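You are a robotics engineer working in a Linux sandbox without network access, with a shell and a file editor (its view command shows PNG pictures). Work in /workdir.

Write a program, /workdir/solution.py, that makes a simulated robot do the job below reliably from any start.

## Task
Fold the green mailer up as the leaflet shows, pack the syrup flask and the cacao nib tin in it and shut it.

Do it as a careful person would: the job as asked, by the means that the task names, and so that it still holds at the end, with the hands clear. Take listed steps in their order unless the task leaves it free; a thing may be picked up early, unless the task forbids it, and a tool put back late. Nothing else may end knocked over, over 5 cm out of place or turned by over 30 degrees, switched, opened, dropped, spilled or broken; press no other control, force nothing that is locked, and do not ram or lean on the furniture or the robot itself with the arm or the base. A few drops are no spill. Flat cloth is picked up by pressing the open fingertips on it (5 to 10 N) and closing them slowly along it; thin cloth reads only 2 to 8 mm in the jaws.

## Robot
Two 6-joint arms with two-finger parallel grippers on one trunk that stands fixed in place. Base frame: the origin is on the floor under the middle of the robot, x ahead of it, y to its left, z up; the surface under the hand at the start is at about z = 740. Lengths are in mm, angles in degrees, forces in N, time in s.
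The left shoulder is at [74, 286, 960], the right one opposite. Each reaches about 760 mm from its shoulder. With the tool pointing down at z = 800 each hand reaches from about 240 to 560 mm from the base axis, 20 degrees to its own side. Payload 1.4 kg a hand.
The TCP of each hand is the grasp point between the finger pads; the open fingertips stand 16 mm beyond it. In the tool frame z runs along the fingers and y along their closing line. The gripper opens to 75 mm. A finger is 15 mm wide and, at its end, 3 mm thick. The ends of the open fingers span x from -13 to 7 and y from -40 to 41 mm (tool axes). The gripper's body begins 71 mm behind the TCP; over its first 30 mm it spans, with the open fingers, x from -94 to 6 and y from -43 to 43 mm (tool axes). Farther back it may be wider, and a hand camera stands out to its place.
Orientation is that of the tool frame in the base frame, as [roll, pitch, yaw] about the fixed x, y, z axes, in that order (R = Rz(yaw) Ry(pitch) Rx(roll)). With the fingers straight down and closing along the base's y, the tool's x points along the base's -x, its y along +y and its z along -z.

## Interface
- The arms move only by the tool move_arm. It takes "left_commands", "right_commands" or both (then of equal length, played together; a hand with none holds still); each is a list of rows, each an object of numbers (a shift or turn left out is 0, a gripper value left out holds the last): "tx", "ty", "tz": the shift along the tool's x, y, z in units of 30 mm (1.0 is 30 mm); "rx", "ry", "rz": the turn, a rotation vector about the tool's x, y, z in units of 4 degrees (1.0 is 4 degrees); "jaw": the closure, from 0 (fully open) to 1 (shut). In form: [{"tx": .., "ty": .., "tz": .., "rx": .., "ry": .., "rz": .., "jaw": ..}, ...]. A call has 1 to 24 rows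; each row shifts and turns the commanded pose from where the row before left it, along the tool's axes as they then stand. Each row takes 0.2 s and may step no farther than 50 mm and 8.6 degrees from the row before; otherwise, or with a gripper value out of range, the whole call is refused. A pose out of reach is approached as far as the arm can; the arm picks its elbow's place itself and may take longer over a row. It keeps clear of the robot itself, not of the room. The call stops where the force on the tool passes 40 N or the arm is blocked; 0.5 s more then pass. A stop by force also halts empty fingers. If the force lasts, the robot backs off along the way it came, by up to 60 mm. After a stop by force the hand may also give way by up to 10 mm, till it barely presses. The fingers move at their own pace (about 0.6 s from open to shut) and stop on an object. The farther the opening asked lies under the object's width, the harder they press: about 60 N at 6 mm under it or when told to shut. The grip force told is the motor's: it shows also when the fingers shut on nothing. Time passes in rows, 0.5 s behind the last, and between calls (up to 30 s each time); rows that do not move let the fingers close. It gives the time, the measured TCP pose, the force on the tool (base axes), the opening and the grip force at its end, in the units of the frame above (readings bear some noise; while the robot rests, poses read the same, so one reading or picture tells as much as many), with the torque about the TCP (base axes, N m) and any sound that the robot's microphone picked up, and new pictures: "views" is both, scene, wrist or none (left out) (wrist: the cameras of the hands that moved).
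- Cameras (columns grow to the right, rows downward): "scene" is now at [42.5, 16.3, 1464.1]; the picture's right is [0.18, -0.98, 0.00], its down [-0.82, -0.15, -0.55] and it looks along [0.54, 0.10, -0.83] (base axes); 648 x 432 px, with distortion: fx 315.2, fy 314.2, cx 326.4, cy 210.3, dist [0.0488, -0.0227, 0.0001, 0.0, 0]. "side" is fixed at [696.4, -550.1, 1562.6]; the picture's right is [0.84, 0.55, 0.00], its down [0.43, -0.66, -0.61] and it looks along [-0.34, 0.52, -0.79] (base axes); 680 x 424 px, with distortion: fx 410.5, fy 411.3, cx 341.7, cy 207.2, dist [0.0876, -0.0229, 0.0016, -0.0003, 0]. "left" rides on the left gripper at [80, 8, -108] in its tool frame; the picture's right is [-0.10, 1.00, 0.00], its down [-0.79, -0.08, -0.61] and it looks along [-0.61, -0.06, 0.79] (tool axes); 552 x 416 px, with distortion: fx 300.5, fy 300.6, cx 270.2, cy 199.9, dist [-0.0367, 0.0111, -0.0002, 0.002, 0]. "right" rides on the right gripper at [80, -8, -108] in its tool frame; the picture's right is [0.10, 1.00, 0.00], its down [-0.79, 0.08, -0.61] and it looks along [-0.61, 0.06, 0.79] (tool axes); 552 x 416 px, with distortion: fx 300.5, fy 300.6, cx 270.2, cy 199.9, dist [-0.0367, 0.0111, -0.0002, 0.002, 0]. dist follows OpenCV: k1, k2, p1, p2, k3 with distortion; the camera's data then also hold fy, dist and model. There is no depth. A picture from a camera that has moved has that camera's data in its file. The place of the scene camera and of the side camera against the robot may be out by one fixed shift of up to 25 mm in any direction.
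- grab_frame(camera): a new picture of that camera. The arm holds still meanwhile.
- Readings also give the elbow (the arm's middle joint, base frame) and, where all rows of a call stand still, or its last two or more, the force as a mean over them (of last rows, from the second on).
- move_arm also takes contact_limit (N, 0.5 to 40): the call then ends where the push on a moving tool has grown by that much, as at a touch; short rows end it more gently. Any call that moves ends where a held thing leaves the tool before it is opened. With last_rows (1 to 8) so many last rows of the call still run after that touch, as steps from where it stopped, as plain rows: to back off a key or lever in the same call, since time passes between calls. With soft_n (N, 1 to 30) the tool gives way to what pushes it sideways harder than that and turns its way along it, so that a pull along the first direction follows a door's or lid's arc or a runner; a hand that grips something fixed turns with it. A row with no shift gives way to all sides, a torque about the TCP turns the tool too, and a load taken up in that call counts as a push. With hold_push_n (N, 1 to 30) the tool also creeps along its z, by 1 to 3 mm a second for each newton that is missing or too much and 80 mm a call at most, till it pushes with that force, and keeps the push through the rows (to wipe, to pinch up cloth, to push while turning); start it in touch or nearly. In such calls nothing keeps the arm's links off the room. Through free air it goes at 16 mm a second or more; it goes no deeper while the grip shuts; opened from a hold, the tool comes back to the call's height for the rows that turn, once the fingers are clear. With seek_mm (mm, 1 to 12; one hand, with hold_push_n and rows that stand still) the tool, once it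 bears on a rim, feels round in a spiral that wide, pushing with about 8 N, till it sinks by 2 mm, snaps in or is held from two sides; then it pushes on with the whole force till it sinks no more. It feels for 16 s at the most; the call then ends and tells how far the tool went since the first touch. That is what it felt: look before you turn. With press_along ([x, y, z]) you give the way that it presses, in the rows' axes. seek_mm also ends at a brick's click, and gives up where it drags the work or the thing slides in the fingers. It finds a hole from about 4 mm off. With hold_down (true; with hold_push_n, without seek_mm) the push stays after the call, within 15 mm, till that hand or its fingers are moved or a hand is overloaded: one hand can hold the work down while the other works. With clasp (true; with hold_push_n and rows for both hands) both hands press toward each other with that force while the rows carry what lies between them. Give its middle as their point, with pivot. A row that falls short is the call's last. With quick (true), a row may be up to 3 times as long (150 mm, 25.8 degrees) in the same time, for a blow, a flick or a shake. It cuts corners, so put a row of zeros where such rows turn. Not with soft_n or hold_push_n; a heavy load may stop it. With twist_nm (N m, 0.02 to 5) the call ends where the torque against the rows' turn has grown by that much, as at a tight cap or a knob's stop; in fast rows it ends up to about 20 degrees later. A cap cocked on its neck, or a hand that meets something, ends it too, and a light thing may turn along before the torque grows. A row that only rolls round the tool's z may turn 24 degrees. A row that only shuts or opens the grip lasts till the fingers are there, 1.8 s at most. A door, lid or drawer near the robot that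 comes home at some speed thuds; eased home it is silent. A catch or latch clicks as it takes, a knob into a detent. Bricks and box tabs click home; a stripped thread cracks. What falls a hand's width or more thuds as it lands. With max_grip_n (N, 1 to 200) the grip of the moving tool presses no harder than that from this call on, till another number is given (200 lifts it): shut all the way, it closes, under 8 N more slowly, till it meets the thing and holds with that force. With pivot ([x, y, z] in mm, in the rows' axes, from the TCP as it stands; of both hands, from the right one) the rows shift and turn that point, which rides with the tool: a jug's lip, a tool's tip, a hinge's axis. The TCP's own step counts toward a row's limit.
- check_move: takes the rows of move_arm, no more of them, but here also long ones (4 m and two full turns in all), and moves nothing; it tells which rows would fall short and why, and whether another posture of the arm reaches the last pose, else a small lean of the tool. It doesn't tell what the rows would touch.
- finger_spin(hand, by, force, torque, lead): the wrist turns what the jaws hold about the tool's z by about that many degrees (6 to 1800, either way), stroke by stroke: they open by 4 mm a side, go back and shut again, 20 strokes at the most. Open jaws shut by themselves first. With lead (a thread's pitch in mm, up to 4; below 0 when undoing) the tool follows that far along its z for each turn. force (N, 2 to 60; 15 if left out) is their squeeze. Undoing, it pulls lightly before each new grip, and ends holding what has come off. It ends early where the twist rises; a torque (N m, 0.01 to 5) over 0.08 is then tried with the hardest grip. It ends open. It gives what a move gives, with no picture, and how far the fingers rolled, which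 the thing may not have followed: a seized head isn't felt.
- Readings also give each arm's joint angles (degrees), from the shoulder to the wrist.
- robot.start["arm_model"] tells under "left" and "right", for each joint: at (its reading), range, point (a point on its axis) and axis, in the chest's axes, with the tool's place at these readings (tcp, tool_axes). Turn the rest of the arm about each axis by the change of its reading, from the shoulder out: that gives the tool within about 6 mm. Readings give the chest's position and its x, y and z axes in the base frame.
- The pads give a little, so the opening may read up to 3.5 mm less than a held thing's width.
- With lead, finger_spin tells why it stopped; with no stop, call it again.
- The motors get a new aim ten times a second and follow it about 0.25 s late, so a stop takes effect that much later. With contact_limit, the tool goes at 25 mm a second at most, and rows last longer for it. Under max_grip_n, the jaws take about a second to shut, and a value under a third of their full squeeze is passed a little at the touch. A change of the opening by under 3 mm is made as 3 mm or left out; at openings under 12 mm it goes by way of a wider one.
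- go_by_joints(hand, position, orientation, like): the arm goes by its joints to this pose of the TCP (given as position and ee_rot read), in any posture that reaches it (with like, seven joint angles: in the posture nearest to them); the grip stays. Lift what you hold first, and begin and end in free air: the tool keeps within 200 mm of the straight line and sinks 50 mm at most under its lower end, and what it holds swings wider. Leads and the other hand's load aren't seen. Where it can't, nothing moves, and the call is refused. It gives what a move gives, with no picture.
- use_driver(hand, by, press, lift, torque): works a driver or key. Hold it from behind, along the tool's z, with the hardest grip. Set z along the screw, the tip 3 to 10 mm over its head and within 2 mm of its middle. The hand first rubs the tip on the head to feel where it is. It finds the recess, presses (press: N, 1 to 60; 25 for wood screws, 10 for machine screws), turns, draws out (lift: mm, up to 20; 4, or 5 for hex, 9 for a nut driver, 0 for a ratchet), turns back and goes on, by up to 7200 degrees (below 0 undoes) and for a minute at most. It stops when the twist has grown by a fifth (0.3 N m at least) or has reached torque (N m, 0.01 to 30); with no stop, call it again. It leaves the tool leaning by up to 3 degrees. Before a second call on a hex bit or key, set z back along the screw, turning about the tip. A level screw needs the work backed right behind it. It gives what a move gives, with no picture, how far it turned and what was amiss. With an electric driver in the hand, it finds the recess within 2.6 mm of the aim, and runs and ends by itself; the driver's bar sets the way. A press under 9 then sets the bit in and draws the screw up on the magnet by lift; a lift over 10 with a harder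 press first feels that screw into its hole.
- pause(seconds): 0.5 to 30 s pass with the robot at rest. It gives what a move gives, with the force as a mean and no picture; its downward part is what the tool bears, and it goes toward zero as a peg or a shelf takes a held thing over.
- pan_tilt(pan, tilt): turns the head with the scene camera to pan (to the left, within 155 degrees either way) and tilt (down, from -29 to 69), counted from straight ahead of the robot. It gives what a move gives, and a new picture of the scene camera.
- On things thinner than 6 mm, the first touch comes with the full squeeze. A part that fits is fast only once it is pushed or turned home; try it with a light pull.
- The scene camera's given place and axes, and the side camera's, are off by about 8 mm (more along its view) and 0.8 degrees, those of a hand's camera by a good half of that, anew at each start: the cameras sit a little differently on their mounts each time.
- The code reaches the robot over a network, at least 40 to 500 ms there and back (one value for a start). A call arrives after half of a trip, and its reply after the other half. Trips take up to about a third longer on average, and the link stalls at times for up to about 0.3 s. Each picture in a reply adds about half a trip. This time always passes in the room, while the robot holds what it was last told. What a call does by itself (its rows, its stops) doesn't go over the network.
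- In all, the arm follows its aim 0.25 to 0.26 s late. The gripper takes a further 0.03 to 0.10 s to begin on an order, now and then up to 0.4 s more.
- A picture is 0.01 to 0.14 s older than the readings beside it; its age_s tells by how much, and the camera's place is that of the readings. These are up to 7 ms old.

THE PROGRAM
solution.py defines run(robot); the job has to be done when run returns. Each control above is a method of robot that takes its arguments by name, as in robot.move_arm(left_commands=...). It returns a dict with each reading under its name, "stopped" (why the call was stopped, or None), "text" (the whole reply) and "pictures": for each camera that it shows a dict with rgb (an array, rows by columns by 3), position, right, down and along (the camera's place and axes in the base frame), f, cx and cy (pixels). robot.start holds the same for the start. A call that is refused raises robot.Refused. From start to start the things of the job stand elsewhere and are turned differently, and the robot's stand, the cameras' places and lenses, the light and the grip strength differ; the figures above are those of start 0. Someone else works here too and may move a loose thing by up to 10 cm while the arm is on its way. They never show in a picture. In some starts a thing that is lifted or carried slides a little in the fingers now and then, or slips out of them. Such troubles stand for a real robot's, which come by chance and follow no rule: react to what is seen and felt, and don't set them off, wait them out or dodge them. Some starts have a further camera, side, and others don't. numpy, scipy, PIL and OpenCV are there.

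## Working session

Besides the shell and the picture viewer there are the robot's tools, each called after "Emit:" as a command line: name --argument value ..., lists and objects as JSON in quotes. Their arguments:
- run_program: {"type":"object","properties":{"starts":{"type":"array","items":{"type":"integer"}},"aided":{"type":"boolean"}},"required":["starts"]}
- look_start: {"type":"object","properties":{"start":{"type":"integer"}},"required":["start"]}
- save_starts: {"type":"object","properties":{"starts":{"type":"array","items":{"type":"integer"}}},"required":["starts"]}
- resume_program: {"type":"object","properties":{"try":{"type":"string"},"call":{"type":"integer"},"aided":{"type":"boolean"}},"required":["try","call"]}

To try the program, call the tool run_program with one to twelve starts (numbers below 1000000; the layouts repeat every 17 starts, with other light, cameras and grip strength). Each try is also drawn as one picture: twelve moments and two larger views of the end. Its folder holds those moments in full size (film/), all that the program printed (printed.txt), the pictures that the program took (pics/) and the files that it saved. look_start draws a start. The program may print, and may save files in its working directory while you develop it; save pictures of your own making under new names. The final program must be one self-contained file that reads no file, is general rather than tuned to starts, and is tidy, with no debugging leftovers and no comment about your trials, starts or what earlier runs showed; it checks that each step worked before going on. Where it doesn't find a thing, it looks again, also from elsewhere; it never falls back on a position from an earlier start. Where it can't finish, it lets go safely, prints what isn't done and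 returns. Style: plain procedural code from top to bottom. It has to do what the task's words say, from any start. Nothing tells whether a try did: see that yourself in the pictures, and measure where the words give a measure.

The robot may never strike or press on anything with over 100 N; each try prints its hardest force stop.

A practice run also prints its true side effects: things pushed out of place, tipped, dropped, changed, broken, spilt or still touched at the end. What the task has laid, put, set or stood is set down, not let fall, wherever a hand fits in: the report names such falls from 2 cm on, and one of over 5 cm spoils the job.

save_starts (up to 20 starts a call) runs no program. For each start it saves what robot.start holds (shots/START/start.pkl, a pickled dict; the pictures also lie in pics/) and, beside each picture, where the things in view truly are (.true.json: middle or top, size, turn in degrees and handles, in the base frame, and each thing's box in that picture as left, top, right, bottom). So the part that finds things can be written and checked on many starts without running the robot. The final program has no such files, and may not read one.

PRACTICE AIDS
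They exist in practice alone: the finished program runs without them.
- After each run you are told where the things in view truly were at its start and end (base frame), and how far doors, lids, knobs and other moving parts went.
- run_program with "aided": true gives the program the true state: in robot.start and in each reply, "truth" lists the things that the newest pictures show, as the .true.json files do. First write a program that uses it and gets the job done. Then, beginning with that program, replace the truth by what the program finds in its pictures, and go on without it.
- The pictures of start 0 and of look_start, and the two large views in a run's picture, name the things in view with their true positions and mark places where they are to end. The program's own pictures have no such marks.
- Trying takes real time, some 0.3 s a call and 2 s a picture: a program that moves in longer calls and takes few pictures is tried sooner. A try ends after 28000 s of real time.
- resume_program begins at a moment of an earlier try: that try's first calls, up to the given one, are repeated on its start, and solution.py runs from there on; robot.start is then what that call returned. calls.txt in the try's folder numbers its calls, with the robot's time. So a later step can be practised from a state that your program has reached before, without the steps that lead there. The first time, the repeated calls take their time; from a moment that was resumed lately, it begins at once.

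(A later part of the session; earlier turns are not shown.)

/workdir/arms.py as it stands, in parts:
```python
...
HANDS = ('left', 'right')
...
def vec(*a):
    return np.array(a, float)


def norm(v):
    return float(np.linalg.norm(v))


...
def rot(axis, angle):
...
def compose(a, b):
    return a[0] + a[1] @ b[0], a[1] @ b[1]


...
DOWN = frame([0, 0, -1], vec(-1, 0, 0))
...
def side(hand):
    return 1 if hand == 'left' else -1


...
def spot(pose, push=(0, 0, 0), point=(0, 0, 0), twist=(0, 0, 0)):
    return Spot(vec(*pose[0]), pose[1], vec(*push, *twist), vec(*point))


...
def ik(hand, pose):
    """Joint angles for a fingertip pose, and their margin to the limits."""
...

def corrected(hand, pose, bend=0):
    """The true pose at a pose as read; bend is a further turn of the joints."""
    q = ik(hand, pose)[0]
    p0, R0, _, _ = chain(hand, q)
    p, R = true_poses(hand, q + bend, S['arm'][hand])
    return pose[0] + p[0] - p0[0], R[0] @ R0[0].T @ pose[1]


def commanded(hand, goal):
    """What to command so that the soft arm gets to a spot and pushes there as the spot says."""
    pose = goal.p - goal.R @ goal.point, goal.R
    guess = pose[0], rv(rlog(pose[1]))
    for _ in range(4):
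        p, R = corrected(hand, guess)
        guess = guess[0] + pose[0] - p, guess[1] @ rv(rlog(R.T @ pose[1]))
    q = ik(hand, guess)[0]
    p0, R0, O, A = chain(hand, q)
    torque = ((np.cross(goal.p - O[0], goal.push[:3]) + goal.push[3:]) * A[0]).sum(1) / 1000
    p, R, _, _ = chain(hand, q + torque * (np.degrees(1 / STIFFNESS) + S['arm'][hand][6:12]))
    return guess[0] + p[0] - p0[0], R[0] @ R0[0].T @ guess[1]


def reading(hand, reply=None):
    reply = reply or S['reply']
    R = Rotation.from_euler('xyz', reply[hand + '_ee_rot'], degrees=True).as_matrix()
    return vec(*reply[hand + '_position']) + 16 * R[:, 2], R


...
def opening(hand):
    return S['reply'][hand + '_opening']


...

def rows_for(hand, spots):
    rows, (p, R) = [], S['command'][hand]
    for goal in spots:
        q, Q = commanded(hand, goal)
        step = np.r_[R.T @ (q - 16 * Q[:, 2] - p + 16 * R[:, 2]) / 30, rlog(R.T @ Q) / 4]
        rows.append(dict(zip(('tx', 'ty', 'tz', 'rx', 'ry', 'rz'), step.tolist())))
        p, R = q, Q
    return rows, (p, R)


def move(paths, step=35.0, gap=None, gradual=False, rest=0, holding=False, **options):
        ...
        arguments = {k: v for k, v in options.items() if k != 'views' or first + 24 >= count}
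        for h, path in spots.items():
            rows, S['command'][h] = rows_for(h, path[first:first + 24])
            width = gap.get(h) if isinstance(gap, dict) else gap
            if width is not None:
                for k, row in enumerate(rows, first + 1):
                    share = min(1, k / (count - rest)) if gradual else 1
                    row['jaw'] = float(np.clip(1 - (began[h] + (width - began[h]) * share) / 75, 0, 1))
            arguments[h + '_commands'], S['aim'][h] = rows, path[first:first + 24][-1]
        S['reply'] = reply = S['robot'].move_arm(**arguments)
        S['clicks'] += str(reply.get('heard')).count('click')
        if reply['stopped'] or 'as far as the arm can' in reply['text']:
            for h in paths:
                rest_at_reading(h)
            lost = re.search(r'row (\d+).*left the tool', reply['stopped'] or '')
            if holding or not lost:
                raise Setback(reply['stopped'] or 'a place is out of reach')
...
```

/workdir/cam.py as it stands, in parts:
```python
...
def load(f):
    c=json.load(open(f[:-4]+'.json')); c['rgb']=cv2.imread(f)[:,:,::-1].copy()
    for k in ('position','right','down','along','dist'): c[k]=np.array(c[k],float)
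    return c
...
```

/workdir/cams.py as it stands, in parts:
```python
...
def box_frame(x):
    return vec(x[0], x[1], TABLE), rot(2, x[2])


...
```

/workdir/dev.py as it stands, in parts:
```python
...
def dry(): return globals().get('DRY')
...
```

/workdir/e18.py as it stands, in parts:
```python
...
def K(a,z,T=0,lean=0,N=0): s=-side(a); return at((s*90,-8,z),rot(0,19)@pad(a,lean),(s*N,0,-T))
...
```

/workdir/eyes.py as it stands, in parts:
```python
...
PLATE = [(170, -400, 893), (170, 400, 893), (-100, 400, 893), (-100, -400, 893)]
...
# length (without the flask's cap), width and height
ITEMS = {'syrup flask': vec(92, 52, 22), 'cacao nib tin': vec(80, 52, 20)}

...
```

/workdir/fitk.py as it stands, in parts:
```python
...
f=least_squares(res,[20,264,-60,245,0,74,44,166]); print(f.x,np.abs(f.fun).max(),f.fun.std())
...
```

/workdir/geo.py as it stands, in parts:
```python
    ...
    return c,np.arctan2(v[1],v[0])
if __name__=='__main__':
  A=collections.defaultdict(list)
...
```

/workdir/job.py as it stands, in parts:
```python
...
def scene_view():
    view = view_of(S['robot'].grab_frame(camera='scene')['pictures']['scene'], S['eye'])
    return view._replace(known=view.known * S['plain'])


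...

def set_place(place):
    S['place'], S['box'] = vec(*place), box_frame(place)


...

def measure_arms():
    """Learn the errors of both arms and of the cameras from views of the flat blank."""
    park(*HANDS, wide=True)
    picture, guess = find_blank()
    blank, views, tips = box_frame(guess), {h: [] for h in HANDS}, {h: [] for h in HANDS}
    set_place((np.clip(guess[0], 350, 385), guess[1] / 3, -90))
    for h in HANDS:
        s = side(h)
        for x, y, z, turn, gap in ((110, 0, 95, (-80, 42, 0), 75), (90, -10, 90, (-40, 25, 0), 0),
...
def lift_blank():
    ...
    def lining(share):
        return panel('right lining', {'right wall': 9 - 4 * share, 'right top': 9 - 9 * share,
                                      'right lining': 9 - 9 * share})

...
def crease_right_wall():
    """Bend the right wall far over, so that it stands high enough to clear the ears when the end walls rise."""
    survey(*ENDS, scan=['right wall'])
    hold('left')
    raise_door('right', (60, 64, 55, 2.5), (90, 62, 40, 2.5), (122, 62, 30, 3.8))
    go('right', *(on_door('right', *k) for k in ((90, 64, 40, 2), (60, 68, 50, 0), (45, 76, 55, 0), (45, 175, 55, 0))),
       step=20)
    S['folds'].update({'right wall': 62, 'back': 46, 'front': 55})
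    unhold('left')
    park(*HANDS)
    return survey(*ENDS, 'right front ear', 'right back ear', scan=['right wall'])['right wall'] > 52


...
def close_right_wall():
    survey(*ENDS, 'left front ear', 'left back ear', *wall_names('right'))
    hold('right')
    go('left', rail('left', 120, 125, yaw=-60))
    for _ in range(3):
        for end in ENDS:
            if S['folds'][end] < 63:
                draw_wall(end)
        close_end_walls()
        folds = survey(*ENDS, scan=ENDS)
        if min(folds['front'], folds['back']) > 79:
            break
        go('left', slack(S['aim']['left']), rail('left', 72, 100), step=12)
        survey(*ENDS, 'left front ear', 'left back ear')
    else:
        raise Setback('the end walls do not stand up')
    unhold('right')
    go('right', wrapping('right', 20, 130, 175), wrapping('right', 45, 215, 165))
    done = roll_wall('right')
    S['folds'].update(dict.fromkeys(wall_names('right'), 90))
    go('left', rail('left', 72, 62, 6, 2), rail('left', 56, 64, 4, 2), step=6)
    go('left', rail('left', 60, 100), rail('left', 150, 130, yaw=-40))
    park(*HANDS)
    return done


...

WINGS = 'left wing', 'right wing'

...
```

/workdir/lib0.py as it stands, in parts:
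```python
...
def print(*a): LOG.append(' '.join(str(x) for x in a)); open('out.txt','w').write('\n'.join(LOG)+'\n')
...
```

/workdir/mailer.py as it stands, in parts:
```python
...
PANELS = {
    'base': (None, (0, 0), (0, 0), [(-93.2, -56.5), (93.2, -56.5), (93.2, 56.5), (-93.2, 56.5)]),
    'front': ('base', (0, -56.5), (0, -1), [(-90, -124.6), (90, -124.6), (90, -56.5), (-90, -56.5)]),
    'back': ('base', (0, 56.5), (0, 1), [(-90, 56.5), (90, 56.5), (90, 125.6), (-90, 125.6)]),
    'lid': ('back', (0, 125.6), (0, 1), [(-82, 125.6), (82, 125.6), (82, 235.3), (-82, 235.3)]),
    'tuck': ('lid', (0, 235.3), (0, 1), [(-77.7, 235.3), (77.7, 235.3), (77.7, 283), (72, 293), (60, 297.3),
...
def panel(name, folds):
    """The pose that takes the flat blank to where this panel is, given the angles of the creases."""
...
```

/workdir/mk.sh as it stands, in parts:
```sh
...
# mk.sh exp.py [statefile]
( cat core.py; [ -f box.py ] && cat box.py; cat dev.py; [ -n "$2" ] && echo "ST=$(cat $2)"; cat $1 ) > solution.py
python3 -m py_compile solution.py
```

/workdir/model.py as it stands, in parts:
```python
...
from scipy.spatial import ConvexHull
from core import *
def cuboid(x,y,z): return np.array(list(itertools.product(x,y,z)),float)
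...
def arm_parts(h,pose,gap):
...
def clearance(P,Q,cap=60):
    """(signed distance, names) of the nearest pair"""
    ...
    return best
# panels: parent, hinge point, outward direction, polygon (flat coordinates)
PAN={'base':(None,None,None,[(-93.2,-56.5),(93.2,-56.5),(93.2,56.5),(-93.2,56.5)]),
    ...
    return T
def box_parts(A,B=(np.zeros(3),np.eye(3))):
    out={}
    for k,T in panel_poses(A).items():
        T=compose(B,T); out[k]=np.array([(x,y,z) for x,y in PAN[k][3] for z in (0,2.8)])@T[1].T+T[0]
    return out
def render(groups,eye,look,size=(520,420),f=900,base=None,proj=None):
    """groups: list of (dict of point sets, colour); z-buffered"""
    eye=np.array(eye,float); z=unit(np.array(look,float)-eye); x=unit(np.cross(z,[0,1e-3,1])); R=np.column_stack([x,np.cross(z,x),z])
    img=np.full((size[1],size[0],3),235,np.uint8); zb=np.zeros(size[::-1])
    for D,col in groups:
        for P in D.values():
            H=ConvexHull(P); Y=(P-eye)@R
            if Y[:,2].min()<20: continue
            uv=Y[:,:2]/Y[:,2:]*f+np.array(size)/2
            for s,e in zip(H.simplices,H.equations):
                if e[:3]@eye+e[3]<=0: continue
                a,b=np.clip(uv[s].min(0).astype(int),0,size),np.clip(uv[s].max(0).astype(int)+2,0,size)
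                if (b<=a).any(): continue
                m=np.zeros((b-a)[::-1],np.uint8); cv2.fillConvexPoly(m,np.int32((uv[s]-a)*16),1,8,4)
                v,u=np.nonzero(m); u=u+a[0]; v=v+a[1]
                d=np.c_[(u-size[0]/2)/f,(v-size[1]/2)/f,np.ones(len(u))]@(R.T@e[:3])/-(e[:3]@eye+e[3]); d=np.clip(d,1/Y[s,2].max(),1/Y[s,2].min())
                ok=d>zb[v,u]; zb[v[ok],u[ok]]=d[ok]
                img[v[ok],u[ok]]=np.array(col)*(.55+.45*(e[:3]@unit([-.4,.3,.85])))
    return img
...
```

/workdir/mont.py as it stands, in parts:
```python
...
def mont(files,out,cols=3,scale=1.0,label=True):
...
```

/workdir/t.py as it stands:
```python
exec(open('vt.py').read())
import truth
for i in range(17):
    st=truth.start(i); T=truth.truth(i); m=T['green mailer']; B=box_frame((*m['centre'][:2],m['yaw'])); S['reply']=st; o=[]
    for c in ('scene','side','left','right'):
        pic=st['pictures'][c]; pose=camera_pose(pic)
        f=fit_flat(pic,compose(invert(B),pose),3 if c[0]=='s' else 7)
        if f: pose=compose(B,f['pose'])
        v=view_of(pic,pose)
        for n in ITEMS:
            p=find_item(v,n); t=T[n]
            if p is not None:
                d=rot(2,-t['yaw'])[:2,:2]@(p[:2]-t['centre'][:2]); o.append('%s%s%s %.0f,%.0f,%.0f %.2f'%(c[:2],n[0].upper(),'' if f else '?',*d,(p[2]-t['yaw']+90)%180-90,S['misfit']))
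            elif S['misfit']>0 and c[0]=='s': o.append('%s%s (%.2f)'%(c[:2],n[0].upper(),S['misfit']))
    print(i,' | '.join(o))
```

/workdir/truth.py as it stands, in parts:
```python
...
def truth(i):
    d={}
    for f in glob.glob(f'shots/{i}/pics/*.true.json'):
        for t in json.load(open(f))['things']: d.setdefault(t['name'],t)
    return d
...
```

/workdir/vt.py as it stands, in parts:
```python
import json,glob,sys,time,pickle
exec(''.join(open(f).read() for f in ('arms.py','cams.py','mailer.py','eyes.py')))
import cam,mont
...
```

```bash
cd /workdir && mkdir -p old && mv e?.py e??.py steps.py lib0.py fitk.py search.py vis0.py t.py t2.py x.py geo.py L.py last.sh old/ 2>/dev/null; cp dry.py model.py dev.py core.py box.py mk.sh old/ ; rm -f core.py box.py dev.py
python3 - <<'E'
import re
s=open('model.py').read()
s=s.replace("from core import *","exec(''.join(open('/workdir/'+f).read() for f in ('arms.py','cams.py','mailer.py')))")
a=s.index("# panels: parent"); b=s.index("def render")
s=s[:a]+'''def box_parts(A,B=(np.zeros(3),np.eye(3))):
    out={}
    for k in PANELS:
        T=compose(B,panel(k,A)); out[k.replace(' ','_')]=np.array([(x,y,z) for x,y in PANELS[k][3] for z in (0,2.8)])@T[1].T+T[0]
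    return out
'''+s[b:]
open('model.py','w').write(s)
E
cat > dry.py <<'E'
"""python3 dry.py layout [first:last step] [frames]: run the program against a kinematic stand-in and report clearances"""
import sys,os,numpy as np,cv2,pickle,inspect
import model
from model import *
from mont import mont
np.set_printoptions(precision=0,suppress=True,linewidth=200)
lay=int(sys.argv[1]); first,lastk=[int(a) for a in (sys.argv[2] if len(sys.argv)>2 else '0:99').split(':')]
want=[int(a) for a in sys.argv[3].split(',')] if len(sys.argv)>3 and sys.argv[3] else []
ALL=os.environ.get('ALL')
G={'__name__':'dry'}; src=''.join(open(f).read() for f in ('arms.py','cams.py','mailer.py','eyes.py','job.py')); st0=pickle.load(open('shots/%d/start.pkl'%lay,'rb'))
import truth as TR
T={t['name']:t for t in TR.truth(lay)} if isinstance(TR.truth(lay),list) else TR.truth(lay)
W={n:vec(*T[n]['centre'][:2],T[n]['yaw']) for n in ('green mailer','syrup flask','cacao nib tin')}
exec(compile(src,'solution.py','exec'),G); SS=G['S']
pend={}; gaps={h:75 for h in HANDS}; now={}; frames=[]; N=[0]; last=[None]; grip=[2]
rf=G['rows_for']
def rows_for(h,spots): pend[h]=spots; return rf(h,spots)
G['rows_for']=rows_for
def survey(*a,**k):
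    G['set_place'](SS['place'])
    for n in (*a,*k.get('scan',())): SS['folds'].setdefault(n,0)
    return SS['folds']
def calibrate(*a): SS['place']=W['green mailer'].copy()
class V:
    green=np.zeros((432,648),np.float32)
G.update(survey=survey,calibrate=calibrate,find_blank=lambda:(st0['pictures']['scene'],W['green mailer'].copy()),fit_flat=lambda *a:dict(pose=(np.zeros(3),np.eye(3))),
  fingertips=lambda *a:[],view_of=lambda *a:V,drawn=lambda *a:V.green,scene_view=lambda:V,wrist_view=lambda h:V,find_item=lambda v,n:W[n].copy(),in_mailer=lambda n:n in SS['packed'])
d0=G['drag']
def drag(ways):
    d0(ways)
    if len(ways)==2:
        a,b=ways['left'][-1],ways['right'][-1]; SS['place']=vec(*(a+b)[:2]/2,np.degrees(np.arctan2((b-a)[1],(b-a)[0])))
    else:
        w=list(ways.values())[0]
        for n in G['ITEMS']:
            if norm(W[n][:2]-w[0][:2])<5: W[n][:2]=w[-1][:2]
G['drag']=drag
class Fake:
    start=st0; t=0
    def reply(s):
        r=dict(st0,stopped=None,text='',t=round(s.t,1)); r['heard']='click' if 'lock' in [f.function for f in inspect.stack()] else None
        for h in now:
            p,R=G['commanded'](h,now[h]._replace(push=np.zeros(6))); r[h+'_position']=list(p-16*R[:,2]); r[h+'_ee_rot']=list(Rotation.from_matrix(R).as_euler('xyz',degrees=True)); r[h+'_opening']=gaps[h]
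            SS['command_dry']=1
        return r
    def pause(s,**k): s.t+=k['seconds']; return s.reply()
    def __getattr__(s,n): return lambda **k: s.reply()
    def move_arm(s,**k):
        hs=[h for h in HANDS if h+'_commands' in k]; n=len(k[hs[0]+'_commands']); s.t+=.2*n+.8; N[0]+=1
        st=[f for f in inspect.stack() if f.filename=='solution.py' and f.function not in('move','go','go_both','near','track','pinch','run','attempt','<listcomp>')]
        fn=st[0].function; off=len(''.join(open(f).read() for f in ('arms.py','cams.py','mailer.py','eyes.py')).split('\n'))-1
        for h in HANDS: now.setdefault(h,SS['aim'][h])
        for h in hs:
            for r in k[h+'_commands']:
                assert np.hypot(np.hypot(r['tx'],r['ty']),r['tz'])*30<=50 and np.hypot(np.hypot(r['rx'],r['ry']),r['rz'])*4<=8.6,(fn,r)
        w={}; B=SS['box'] if 'box' in SS and fn!='measure_arms' else box_frame(W['green mailer']); A1=SS.get('folds',{})
        state=repr((B,A1)); still=state==last[0]; last[0]=state
        def note(key,v):
            if key not in w or v[0]<w[key][0]: w[key]=v
        items={n[:5]:cuboid(*[(-v/2,v/2) for v in G['ITEMS'][n][:2]],(0,22))@rot(2,W[n][2]).T+[*W[n][:2],740] for n in G['ITEMS'] if n not in SS['packed']}
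        for i in sorted(set(range(n-1,-1,-1 if n<8 else -2))):
            for h in hs:
                now[h]=pend[h][i]; r=k[h+'_commands'][i]
                if 'jaw' in r: gaps[h]=max(75*(1-r['jaw']),52 if fn=='pick' else 8 if fn in('wrap','lock') else 2)
            act={h:arm_parts(h,(now[h].p-now[h].R@now[h].point,now[h].R),gaps[h]) for h in HANDS}
            cp={h:G['commanded'](h,now[h]) for h in HANDS}; com={h:arm_parts(h,cp[h],gaps[h]) for h in HANDS}
            box=box_parts(A1,B)
            note('hands',clearance(act['left'],act['right'],40)+(i,)); note('cmd',clearance(com['left'],com['right'],30)+(i,))
            for h in hs:
                q,m=ik(h,cp[h]); note('ik',(round(m),h[0],np.int32(q),i))
                note('plate',clearance({k:v for k,v in com[h].items() if k not in('upper',)},{'':PLATE},40)+(h[0],i))
                big={k:v for k,v in act[h].items() if not k.endswith('.0')}
                note('table',min((round(v[:,2].min()-740,1),k,h[0],i) for k,v in big.items()))
                if fn not in('pick','pack'): note('item',clearance(big,items,25)+(h[0],i))
            for h in HANDS:
                big={k:v for k,v in act[h].items() if not k.endswith('.0')}
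                if i==n-1 or still: note('box'+h[0],clearance(big,box,15)+(i,))
        note('far',(-round(max(v[:,0].max() for v in box.values())),)); note('boxitem',clearance(box,items,25)); note('boxplate',clearance(box,{'':PLATE},25))
        lim=dict(hands=25,cmd=15,ik=10,plate=15,table=5,boxl=4,boxr=4,far=-600,item=15,boxitem=15,boxplate=20)
        o=['| %s %s'%(k,' '.join(str(x) for x in v)) for k,v in w.items() if v[0]<lim[k]]
        if o or ALL: print(N[0],'t%.0f'%s.t,fn,st[0].lineno-off,''.join(h[0] for h in hs),n,*o)
        if N[0] in want:
            g=[(act['left'],(200,140,90)),(act['right'],(90,140,220)),(box,(90,190,90)),(items,(60,60,160)),({'':PLATE},(120,120,120))]; L=B[0]+[0,0,70]; zoom=float(os.environ.get('Z',750))
            for e in ((-700,0,330),(-80,-750,200),(-60,0,900)):
                im=render(g[:4] if e[0]<-500 else g,L+e,L,(440,360),zoom); cv2.putText(im,str(N[0]),(4,16),0,.6,(0,0,0)); frames.append(im)
        return s.reply()
at0=G['attempt']; K=[0]
PRE={3:((350,0,-90),{}),4:((368,5,-90),dict(front=71,back=56))}
PRE[5]=PRE[4]
PRE[6]=((368,0,-90),{'front':55,'back':55,'left front ear':80,'left back ear':80})
PRE[7]=((368,0,-90),{**PRE[6][1],'right front ear':80,'right back ear':80})
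PRE[8]=((368,0,-90),{**PRE[7][1],'right wall':62,'back':46})
PRE[9]=((368,0,-90),{**PRE[7][1],'front':88,'back':88,**{'right '+k:90 for k in('wall','top','lining','front ear','back ear')}})
PRE[10]=((368,0,-90),{'front':90,'back':90,**{h+' '+k:90 for h in HANDS for k in('wall','top','lining','front ear','back ear')}})
PRE[11]=PRE[12]=PRE[10]
PRE[13]=((385,0,-90),{**PRE[10][1],'left wing':93,'right wing':93})
PRE[14]=((385,0,-90),{**PRE[13][1],'tuck':60})
def attempt(step,*a):
    k=K[0]; K[0]+=1
    if k<first or k>lastk: return True
    if k==first and k>0:
        G['set_place'](PRE[k][0] if k in PRE else W['green mailer']); SS['folds']=dict(PRE[k][1]) if k in PRE else {}; SS['limit']=float(os.environ.get('LIM',660))
        if os.environ.get('P'): G['set_place'](eval(os.environ['P']))
        if k>2:
            for n,s in zip(G['ITEMS'],(1,-1)): W[n][:2]=400,430*s
        if k>10: SS['packed']=list(G['ITEMS'])[:k-10]
        for h in HANDS: now[h]=SS['aim'][h]=spot((vec(290,340*side(h),935),DOWN)); SS['command'][h]=G['commanded'](h,now[h])
        SS['reply']=SS['robot'].reply()
    r=step(*a); print('==',k,step.__name__,*a,r,'t%.0f'%SS['robot'].t,'calls',N[0],SS['place']); return True
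G['attempt']=attempt
G['tip']=lambda h:(now[h].p-now[h].R@now[h].point,now[h].R) if h in now else G['corrected'](h,G['reading'](h))
G['run'](Fake())
if frames: mont(frames,'v/a.png',3)
E
cat truth.py; python3 dry.py 1 0:4 2>&1 | cut -c1-200
```

```text
import json,glob,pickle,numpy as np
def truth(i):
    d={}
    for f in glob.glob(f'shots/{i}/pics/*.true.json'):
        for t in json.load(open(f))['things']: d.setdefault(t['name'],t)
    return d
def start(i): return pickle.load(open(f'shots/{i}/start.pkl','rb'))
if __name__=='__main__':
  names=set()
  for i in range(17):
    d=truth(i); s=start(i); names|=set(d)
    m=d['green mailer']; f=d['syrup flask']; t=d['cacao nib tin']
    print(i,m['centre'],m['size'],m['yaw'],'| F',f['centre'],f['size'],f['yaw'],'| T',t['centre'],t['size'],t['yaw'],'| chest',s['chest position'],s['left_position'],s['right_position'],list(s['pictures']), s['pictures']['scene']['position'])
  print(names)
  d=truth(3)
  for k,v in d.items(): print({a:b for a,b in v.items() if a!='box'})
1 t3 park 11 lr 12 | far -677
2 t7 measure_arms 74 l 14 | far -677
3 t9 measure_arms 74 l 8 | far -677
4 t12 measure_arms 74 l 8 | far -677
5 t13 measure_arms 74 l 5 | far -677
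6 t16 measure_arms 74 l 8 | far -677
7 t18 measure_arms 74 l 8 | far -677
8 t20 measure_arms 74 l 4 | far -677
9 t22 measure_arms 74 l 6 | far -677
10 t26 park 11 l 15 | far -674
11 t29 measure_arms 74 r 14 | far -677
12 t32 measure_arms 74 r 8 | far -677
13 t34 measure_arms 74 r 8 | far -677
14 t36 measure_arms 74 r 5 | far -677
15 t38 measure_arms 74 r 8 | far -677
16 t41 measure_arms 74 r 8 | far -677
17 t42 measure_arms 74 r 4 | far -677
18 t44 measure_arms 74 r 6 | far -677
19 t48 park 11 r 15 | far -674
== 0 measure_arms True t48 calls 19 [377.  31. -87.]
20 t51 drag 126 l 10 | far -677
21 t52 drag 127 l 3 | far -677
22 t54 drag 128 l 4 | far -677
23 t56 drag 130 l 7 | far -677
24 t58 drag 132 l 5 | far -677
25 t60 park 11 l 8 | far -677
== 1 clear_item syrup flask True t60 calls 25 [377.  31. -87.]
26 t63 drag 126 r 10 | far -677
27 t64 drag 127 r 3 | far -677
28 t66 drag 128 r 4 | far -677
29 t68 drag 130 r 7 | far -677
30 t70 drag 132 r 5 | far -677
31 t72 park 11 r 8 | far -677
== 2 clear_item cacao nib tin True t72 calls 31 [377.  31. -87.]
32 t74 park 11 lr 6 | far -677
33 t78 drag 126 lr 15 | far -677
34 t80 drag 127 lr 3 | far -677
35 t81 drag 128 lr 4 | far -677
36 t83 drag 130 lr 5 | far -677
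37 t85 drag 132 lr 6 | far -677
38 t89 park 11 lr 14 | far -677
39 t93 lift_blank 221 l 17 | far -657
40 t95 lift_blank 222 l 6 | far -657
41 t97 scoop 202 r 7 | far -657
42 t98 scoop 203 r 3 | far -657
43 t101 scoop 205 r 9 | far -657
44 t104 scoop 207 r 9 | far -657
45 t106 scoop 209 r 10 | far -657
46 t108 lift_blank 225 r 4 | far -657
47 t110 lift_blank 226 r 5 | far -657
48 t114 lift_blank 231 l 15 | far -657
49 t117 lift_blank 233 r 12 | boxr -1.2 f-1.2 right_lining 11
50 t119 lift_blank 235 l 6 | boxl 1.6 body front 5 | boxr -1.2 f-1.2 right_lining 0
51 t120 lift_blank 236 l 4 | boxl -0.4 f-1.2 front 0 | boxr -1.2 f-1.2 right_lining 0
52 t122 lift_blank 238 r 3 | boxl -0.4 f-1.2 front 0
53 t126 lift_blank 239 r 17 | boxl -0.4 f-1.2 front 0
54 t130 fold_back_wall 259 l 14 | boxl -0.4 f+1.1 front 13 | boxplate 15.9 left_lining 
55 t134 fold_back_wall 261 l 16 | boxl -0.4 f-1.1 front 15 | far -607
56 t137 fold_back_wall 262 l 15 | boxl -0.4 f-1.1 front 14 | boxplate 0.1 left_lining 
57 t139 fold_back_wall 263 l 2 | boxl 3.6 f+1.1 front 0 | boxplate 0.1 left_lining 
58 t141 fold_front_wall 279 l 10 | boxl 3.6 f+1.2 front 1 | boxplate 0.1 left_lining 
59 t143 fold_front_wall 280 l 4 | boxl -0.4 f+1.1 front 0 | boxplate 0.1 left_lining 
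60 t146 fold_front_wall 282 l 10 | plate -4.8 cam  l 3 | boxl -0.4 f-1.1 front 9 | far -603
61 t148 fold_front_wall 284 l 7 | boxl -7.5 j5 lid 6 | far -603
62 t152 fold_front_wall 285 l 14 | boxl -0.4 f+1.2 front 13
== 3 raise_end_walls True t158 calls 65 [368.   5. -90.]
== 4 straighten 368 14 20 4 True t158 calls 65 [368.   5. -90.]
The mailer is folded, packed and shut.
```

```bash
cd /workdir && cat old/e8.py old/e9.py; sed -i 's/far=-600/far=-FAR/; s/^ALL=/FAR=int(os.environ.get("FAR",600)); ALL=/; s/note(.far.,(-round(max(v\[:,0\].max() for v in box.values())),));/note("far",(-round(max(v[:,0].max() for v in box.values()))*(fn.startswith("fold_") or fn.startswith("crease")),));/' dry.py; python3 dry.py 1 3:3 17,18,19,22,23,24 2>&1 | cut -c1-200
```

```text
def pad(h,lean,roll=0,yaw=0):
    s=side(h); return rot(2,s*yaw)@rot(1,-s*lean)@rot(0,roll)@ori(h)
def tilted(edge,y,yaw,angle):
    R=rot(2,yaw)@rot(0,-angle); return vec(*edge)-R@vec(0,y,0),R
def main(robot):
    restore(robot,ST); snap('scene'); a='right'; b=other(a); s=-side(a); w='r' if s>0 else 'l'; n=(w+'ow',w+'wt',w+'iw')
    G=compose(invert(compose(S['box'],panel(n[2],S['folds']))),tip(a))
    def held(box,f): return compose(compose(box,panel(n[2],dict(zip(n,(9-4*f,9-9*f,9-9*f))))),G)
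    B0=S['box']; yaw0=S['place'][2]; e0=B0[0]+B0[1]@[0,297.3,0]; e1=vec(545,0,TABLE); yaw1=-90-s*10
    B1=tilted(e1,297.3,yaw1,48); RB=rot(0,90)@ori(b,90,10)
    K=lambda d:spot(compose(B1,(vec(-s*35,-56.5+d,CARD/2),RB)))
    go(**{b:K(-100)})
    path=[spot(held(tilted(e0+(e1-e0)*f,297.3,yaw0+(yaw1-yaw0)*f,rho),psi)) for rho,f,psi in ((8,0,.3),(16,0,.6),(24,.2,.9),(32,.5,1),(40,.8,1),(48,1,1))]
    S['box']=B1; S['folds']={n[0]:5}
    go('roll',step=25,**{a:path}); snap('scene','side',b); log('    want',B1[0],angles()); mark('rolled')
    go('reach',step=20,**{b:K(12)}); go('shut',gap=0,rest=4,**{b:K(12)})
    if S['reply'][b+'_opening']<1 and not dry(): return
    g=S['aim'][a]; go('open',gap=40,rest=2,**{a:g})
    S['folds']={}
    go('away',**{a:[g._replace(p=g.p-70*g.R[:,2]),park(a)._replace(p=vec(280,-s*380,940))]}); snap('scene','side',b); mark('handed')
    GB=(vec(-s*35,-56.5+12,CARD/2),RB)
    def hang(x,h,beta,F=0,M=0,yaw=-90,y=0):
        S['box']=tilted((x,y,TABLE+h),56.5,yaw,beta); S['folds']=dict(bw=beta-np.degrees(np.arcsin(h/241)))
        p,R=compose(S['box'],GB); c=vec(x,y,TABLE+h)+S['box'][1]@[-s*35,0,0]
        return spot((c,R),(0,0,-F),R.T@(c-p),M*S['box'][1][:,0])
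    go('lower',step=25,**{b:[hang(370,150,55,1,-200,-90-s*6,s*8),hang(345,90,65,2,-400,-90-s*2),hang(332,30,80,3,-400)]}); log('    ',A('bw','l','tf','fw'))
    go('press',step=15,**{b:[hang(330,0,90,9,-400)]}); log('    ',A('bw','l','tf','fw'))
    go('over',step=15,**{b:[hang(330,0,108,9,-400)]}); log('    ',A('bw','l','tf','fw')); snap('side')
    go('back',step=15,**{b:[hang(330,0,88,5),hang(330,0,88,0)]}); log('    ',A('bw','l','tf','fw'))
    go('open',gap=50,rest=3,**{b:S['aim'][b]}); snap('scene','side',b); log('    ',angles()); mark('tipped')
def tilted(edge,y,yaw,angle):
    R=rot(2,yaw)@rot(0,-angle); return vec(*edge)-R@vec(0,y,0),R
def main(robot):
    restore(robot,ST); snap('scene'); a='right'; b=other(a); s=-side(a)
    RB=rot(0,90)@ori(b,90,10); GB=(vec(-s*35,-56.5+1,CARD/2),RB); Y=-90+s*48
    def hang(x,h,beta,F=0,M=0,yaw=Y,y=0,G=GB):
        S['box']=tilted((x,y,TABLE+h),56.5,yaw,beta); S['folds']=dict(bw=beta-np.degrees(np.arcsin(h/241)))
        p,R=compose(S['box'],G); c=vec(x,y,TABLE+h)+S['box'][1]@[-s*35,0,0]
        return spot((c,R),(0,0,-F),R.T@(c-p),M*S['box'][1][:,0])
    go('lower',step=25,**{b:[hang(370,150,55,1,-100,-90-s*6,s*8),hang(375,100,62,1,-150,-90+s*20,0),hang(380,55,70,2,-200)]})
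    go('press',step=15,**{b:[hang(380,20,80,3,-300),hang(380,0,90,9,-380)]})
    go('over',step=15,**{b:[hang(380,0,136,12,-570)]})
    go('back',step=15,**{b:[hang(380,0,90,7,-240),hang(380,0,56,1)]})
    G2=(vec(-s*35,-56.5-32,CARD/2),rot(0,90)@ori(b,90,25)); g=hang(380,0,56)
    go('open',gap=10,rest=1,**{b:g}); g=spot(compose(S['box'],G2)); go('out',step=15,**{b:g}); go('shut',gap=0,rest=3,**{b:g})
    def front(c,yaw,tilt,phi,F=0,M=0):
        S['box']=tilted(c,-56.5,yaw,tilt); S['folds']=dict(bw=55,fw=phi-tilt)
        p,R=compose(compose(S['box'],panel('fw',S['folds'])),G2); c=c+S['box'][1]@[-s*35,0,1.4]
        return spot((c,R),(0,0,-F),R.T@(c-p),M*S['box'][1][:,0])
    C=lambda t:compose(tilted((380,0,TABLE),56.5,Y,t),(vec(0,-56.5,0),np.eye(3)))[0]
    c0=vec(370,0,TABLE)
    go('down',step=20,**{b:[front(C(35),Y,35,62,1,-110),front((C(12)+c0)/2+[0,0,12],Y,12,72,2,-250),front(c0,Y,0,85,6,-360)]})
    go('over',step=15,**{b:[front(c0,Y,0,136,9,-570)]}); snap('side')
    c1=vec(375-56.5,0,TABLE)
    go('turn',step=20,**{b:[front(c0,Y,0,90,4,-240),front(c0,Y,0,80,2,-170),front(c1,-90,0,80,2,-170)]})
    g=S['aim'][b]._replace(push=np.zeros(6)); go('open',gap=75,rest=2,**{b:g})
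    go('away',**{b:[g._replace(p=g.p+[0,0,70]),park(b)]}); snap('scene','side'); log(angles()); mark('walls')
11 t28 lift_blank 233 r 12 | boxr -1.2 f-1.2 right_lining 11
12 t30 lift_blank 235 l 6 | boxl 1.6 body front 5 | boxr -1.2 f-1.2 right_lining 0
13 t32 lift_blank 236 l 4 | boxl -0.4 f-1.2 front 0 | boxr -1.2 f-1.2 right_lining 0
14 t33 lift_blank 238 r 3 | boxl -0.4 f-1.2 front 0
15 t37 lift_blank 239 r 17 | boxl -0.4 f-1.2 front 0
16 t41 fold_back_wall 259 l 14 | boxl -0.4 f+1.1 front 13 | boxplate 15.9 left_lining 
17 t45 fold_back_wall 261 l 16 | boxl -0.4 f-1.1 front 15 | far -607
18 t49 fold_back_wall 262 l 15 | boxl -0.4 f-1.1 front 14 | boxplate 0.1 left_lining 
19 t50 fold_back_wall 263 l 2 | boxl 3.6 f+1.1 front 0 | boxplate 0.1 left_lining 
20 t53 fold_front_wall 279 l 10 | boxl 3.6 f+1.2 front 1 | boxplate 0.1 left_lining 
21 t54 fold_front_wall 280 l 4 | boxl -0.4 f+1.1 front 0 | boxplate 0.1 left_lining 
22 t57 fold_front_wall 282 l 10 | plate -4.8 cam  l 3 | boxl -0.4 f-1.1 front 9 | far -603
23 t59 fold_front_wall 284 l 7 | boxl -7.5 j5 lid 6 | far -603
24 t63 fold_front_wall 285 l 14 | boxl -0.4 f+1.2 front 13
== 3 raise_end_walls True t69 calls 27 [368.   5. -90.]
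The mailer is folded, packed and shut.
```

View /workdir/v/a.png

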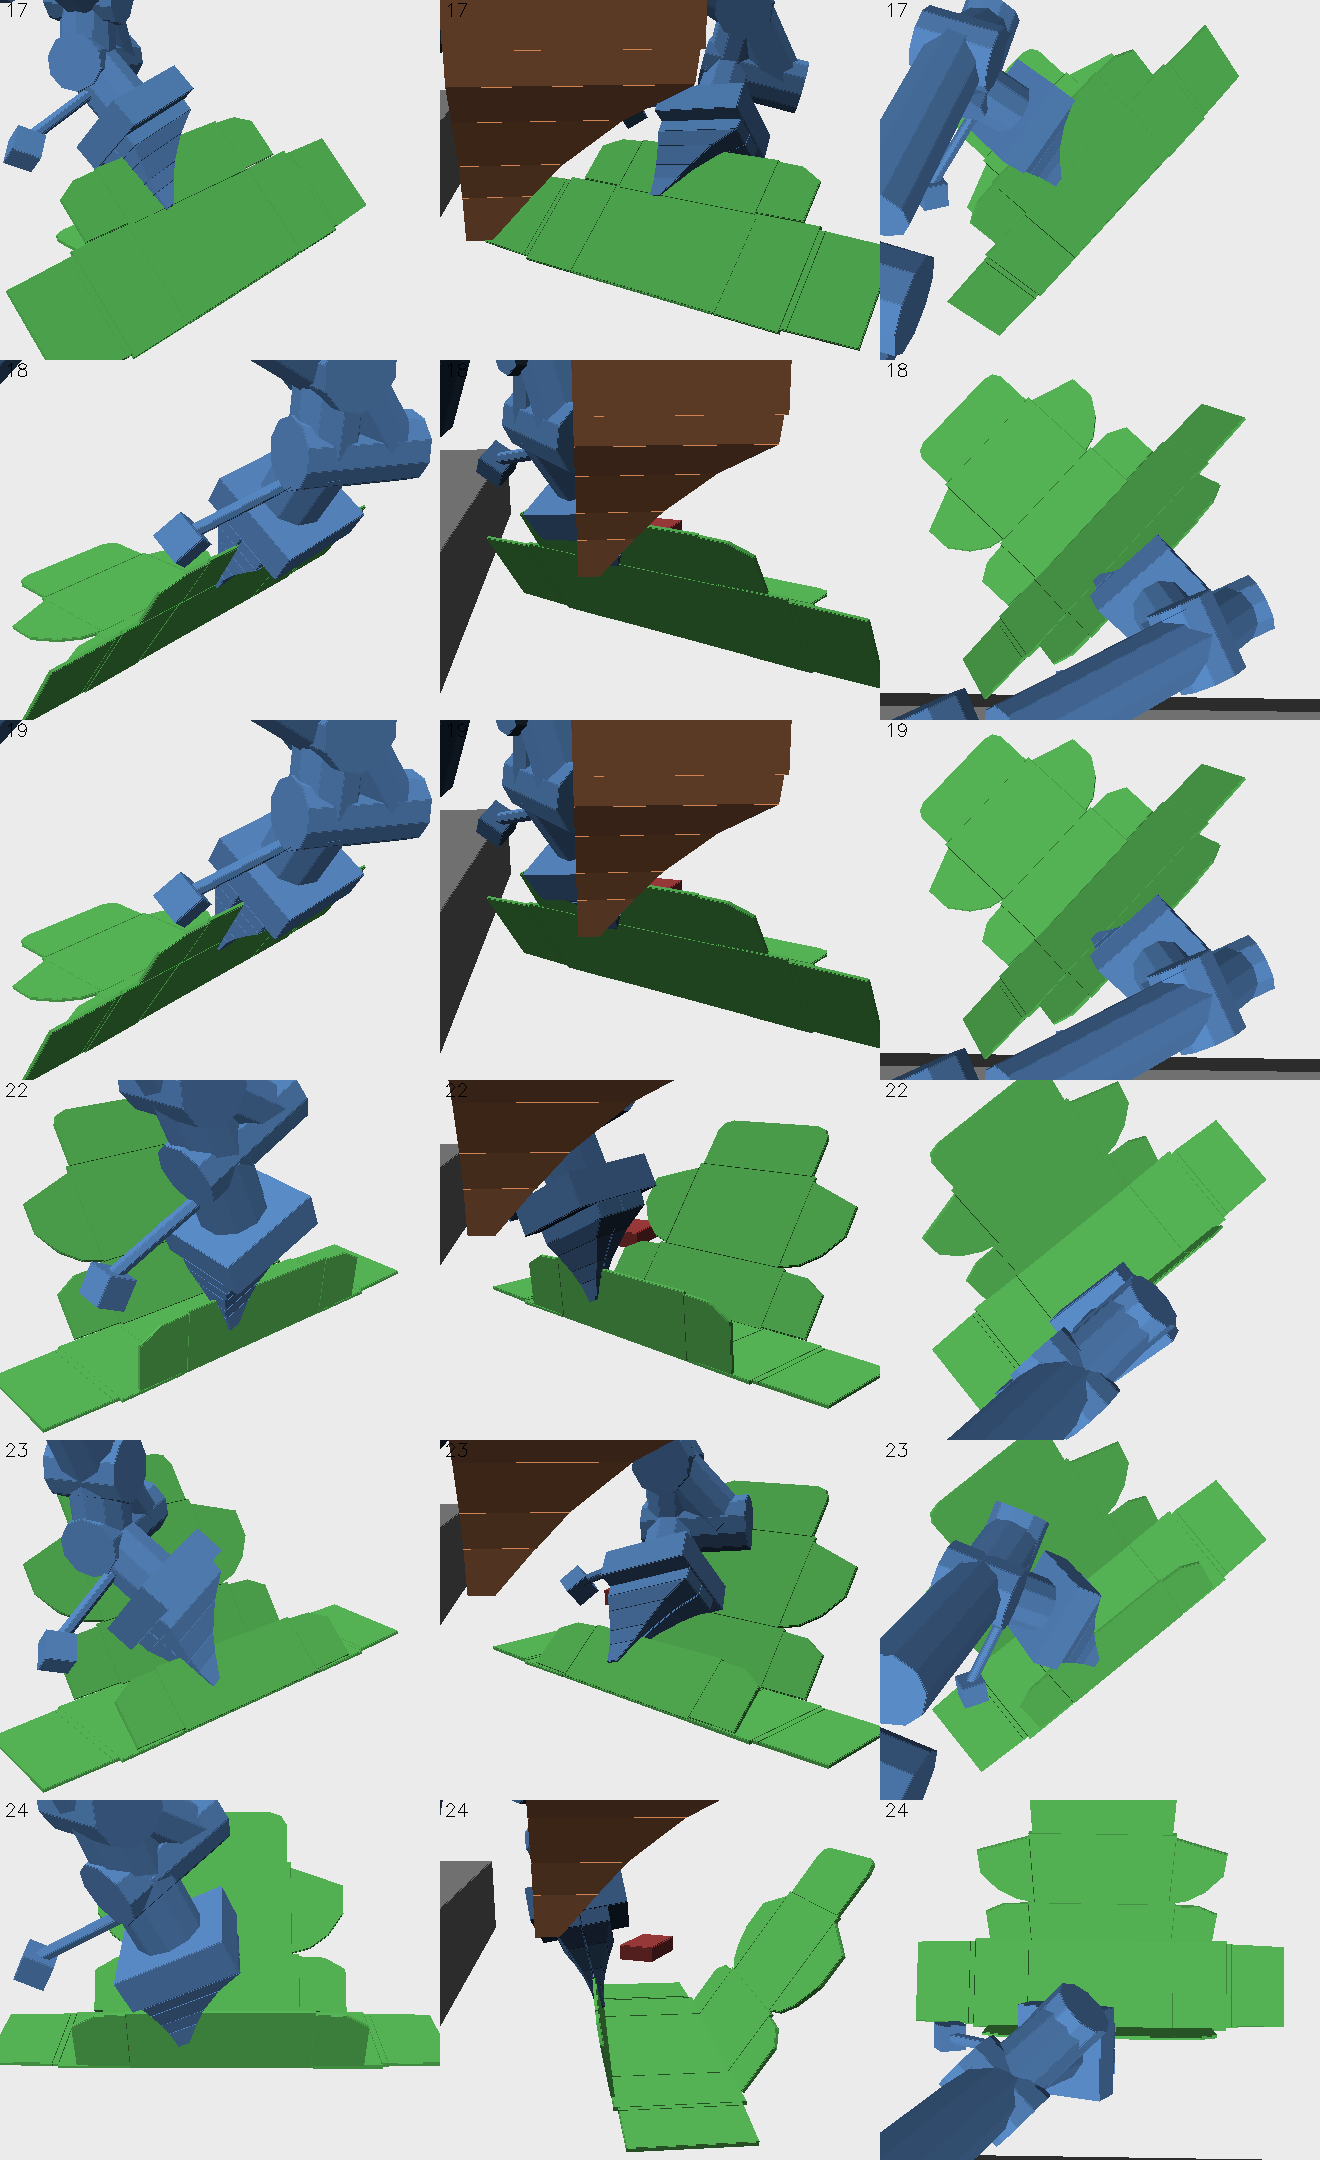

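```bash
cd /workdir && cp job.py job0.py && for v in "378, -42, 370, -42" "380, -46, 366, -48" "378, -48, 368, -52" "376, -52, 368, -56" "374, -55, 370, -60"; do sed -i "s/^BACK_X, BACK_YAW, FRONT_X, FRONT_YAW = .*/BACK_X, BACK_YAW, FRONT_X, FRONT_YAW = $v/" job.py; echo "## $v"; FAR=590 python3 dry.py 1 3:3 2>&1 | grep fold_ | sed 's/| boxl [-0-9.]* f[-+]1.[12] front [0-9]*//' | grep '|' | cut -c1-170; done; cp job0.py job.py
```

```text
## 378, -42, 370, -42
16 t41 fold_back_wall 259 l 14  | boxplate 15.9 left_lining 
17 t45 fold_back_wall 261 l 16  | far -607
18 t49 fold_back_wall 262 l 15  | far -591 | boxplate 0.1 left_lining 
19 t50 fold_back_wall 263 l 2  | far -591 | boxplate 0.1 left_lining 
20 t53 fold_front_wall 279 l 10  | far -591 | boxplate 0.1 left_lining 
21 t54 fold_front_wall 280 l 4  | far -591 | boxplate 0.1 left_lining 
22 t57 fold_front_wall 282 l 10 | plate -6.0 cam  l 3  | far -618
23 t59 fold_front_wall 284 l 7  | far -618
## 380, -46, 366, -48
16 t41 fold_back_wall 259 l 13  | far -597
17 t45 fold_back_wall 261 l 16 | boxl -0.4 f-1.4 front 15 | far -601
18 t48 fold_back_wall 262 l 15  | far -601 | boxplate 10.6 left_lining 
19 t50 fold_back_wall 263 l 2  | far -601 | boxplate 10.6 left_lining 
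20 t52 fold_front_wall 279 l 10  | far -601 | boxplate 10.6 left_lining 
21 t54 fold_front_wall 280 l 4  | far -601 | boxplate 10.6 left_lining 
22 t57 fold_front_wall 282 l 10 | plate -4.2 cam  l 3  | far -611
23 t59 fold_front_wall 284 l 7 | boxl -4.5 j5 lid 6 | far -611
## 378, -48, 368, -52
16 t41 fold_back_wall 259 l 13 | boxl -0.4 f-1.4 front 12 | far -599
17 t45 fold_back_wall 261 l 16  | far -603
18 t48 fold_back_wall 262 l 15  | far -603 | boxplate 13.2 left_lining 
19 t50 fold_back_wall 263 l 2  | far -603 | boxplate 13.2 left_lining 
20 t52 fold_front_wall 279 l 10  | far -603 | boxplate 13.2 left_lining 
21 t54 fold_front_wall 280 l 4  | far -603 | boxplate 13.2 left_lining 
22 t57 fold_front_wall 282 l 10 | plate -3.5 cam  l 3  | far -614
23 t59 fold_front_wall 284 l 7 | boxl -12.3 j5 lid 6 | far -614
## 376, -52, 368, -56
16 t40 fold_back_wall 259 l 12 | boxl -0.4 f-1.4 front 11 | far -603
17 t44 fold_back_wall 261 l 16 | ik 6 l [ 17  74  38  80  56 -41] 15  | far -607
18 t48 fold_back_wall 262 l 15  | far -608
19 t49 fold_back_wall 263 l 2  | far -608
20 t52 fold_front_wall 279 l 10  | far -608
21 t54 fold_front_wall 280 l 4  | far -608
22 t57 fold_front_wall 282 l 10 | plate -2.4 cam  l 3  | far -615
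23 t59 fold_front_wall 284 l 7 | boxl -19.3 j5 lid 6 | far -615
## 374, -55, 370, -60
16 t40 fold_back_wall 259 l 12 | boxl -0.4 f-1.4 front 11 | far -605
17 t44 fold_back_wall 261 l 16 | ik -2 l [ 18  81  23  89  56 -44] 15  | far -610
18 t48 fold_back_wall 262 l 15 | ik 8 l [ 19  70  42  79  58 -40] 0  | far -610
19 t49 fold_back_wall 263 l 2  | far -610
20 t52 fold_front_wall 279 l 10  | far -610
21 t54 fold_front_wall 280 l 4  | far -610
22 t57 fold_front_wall 282 l 11 | plate 0.2 cam  l 2  | far -622
23 t59 fold_front_wall 284 l 7 | boxl -25.6 j5 lid 6 | far -622
```

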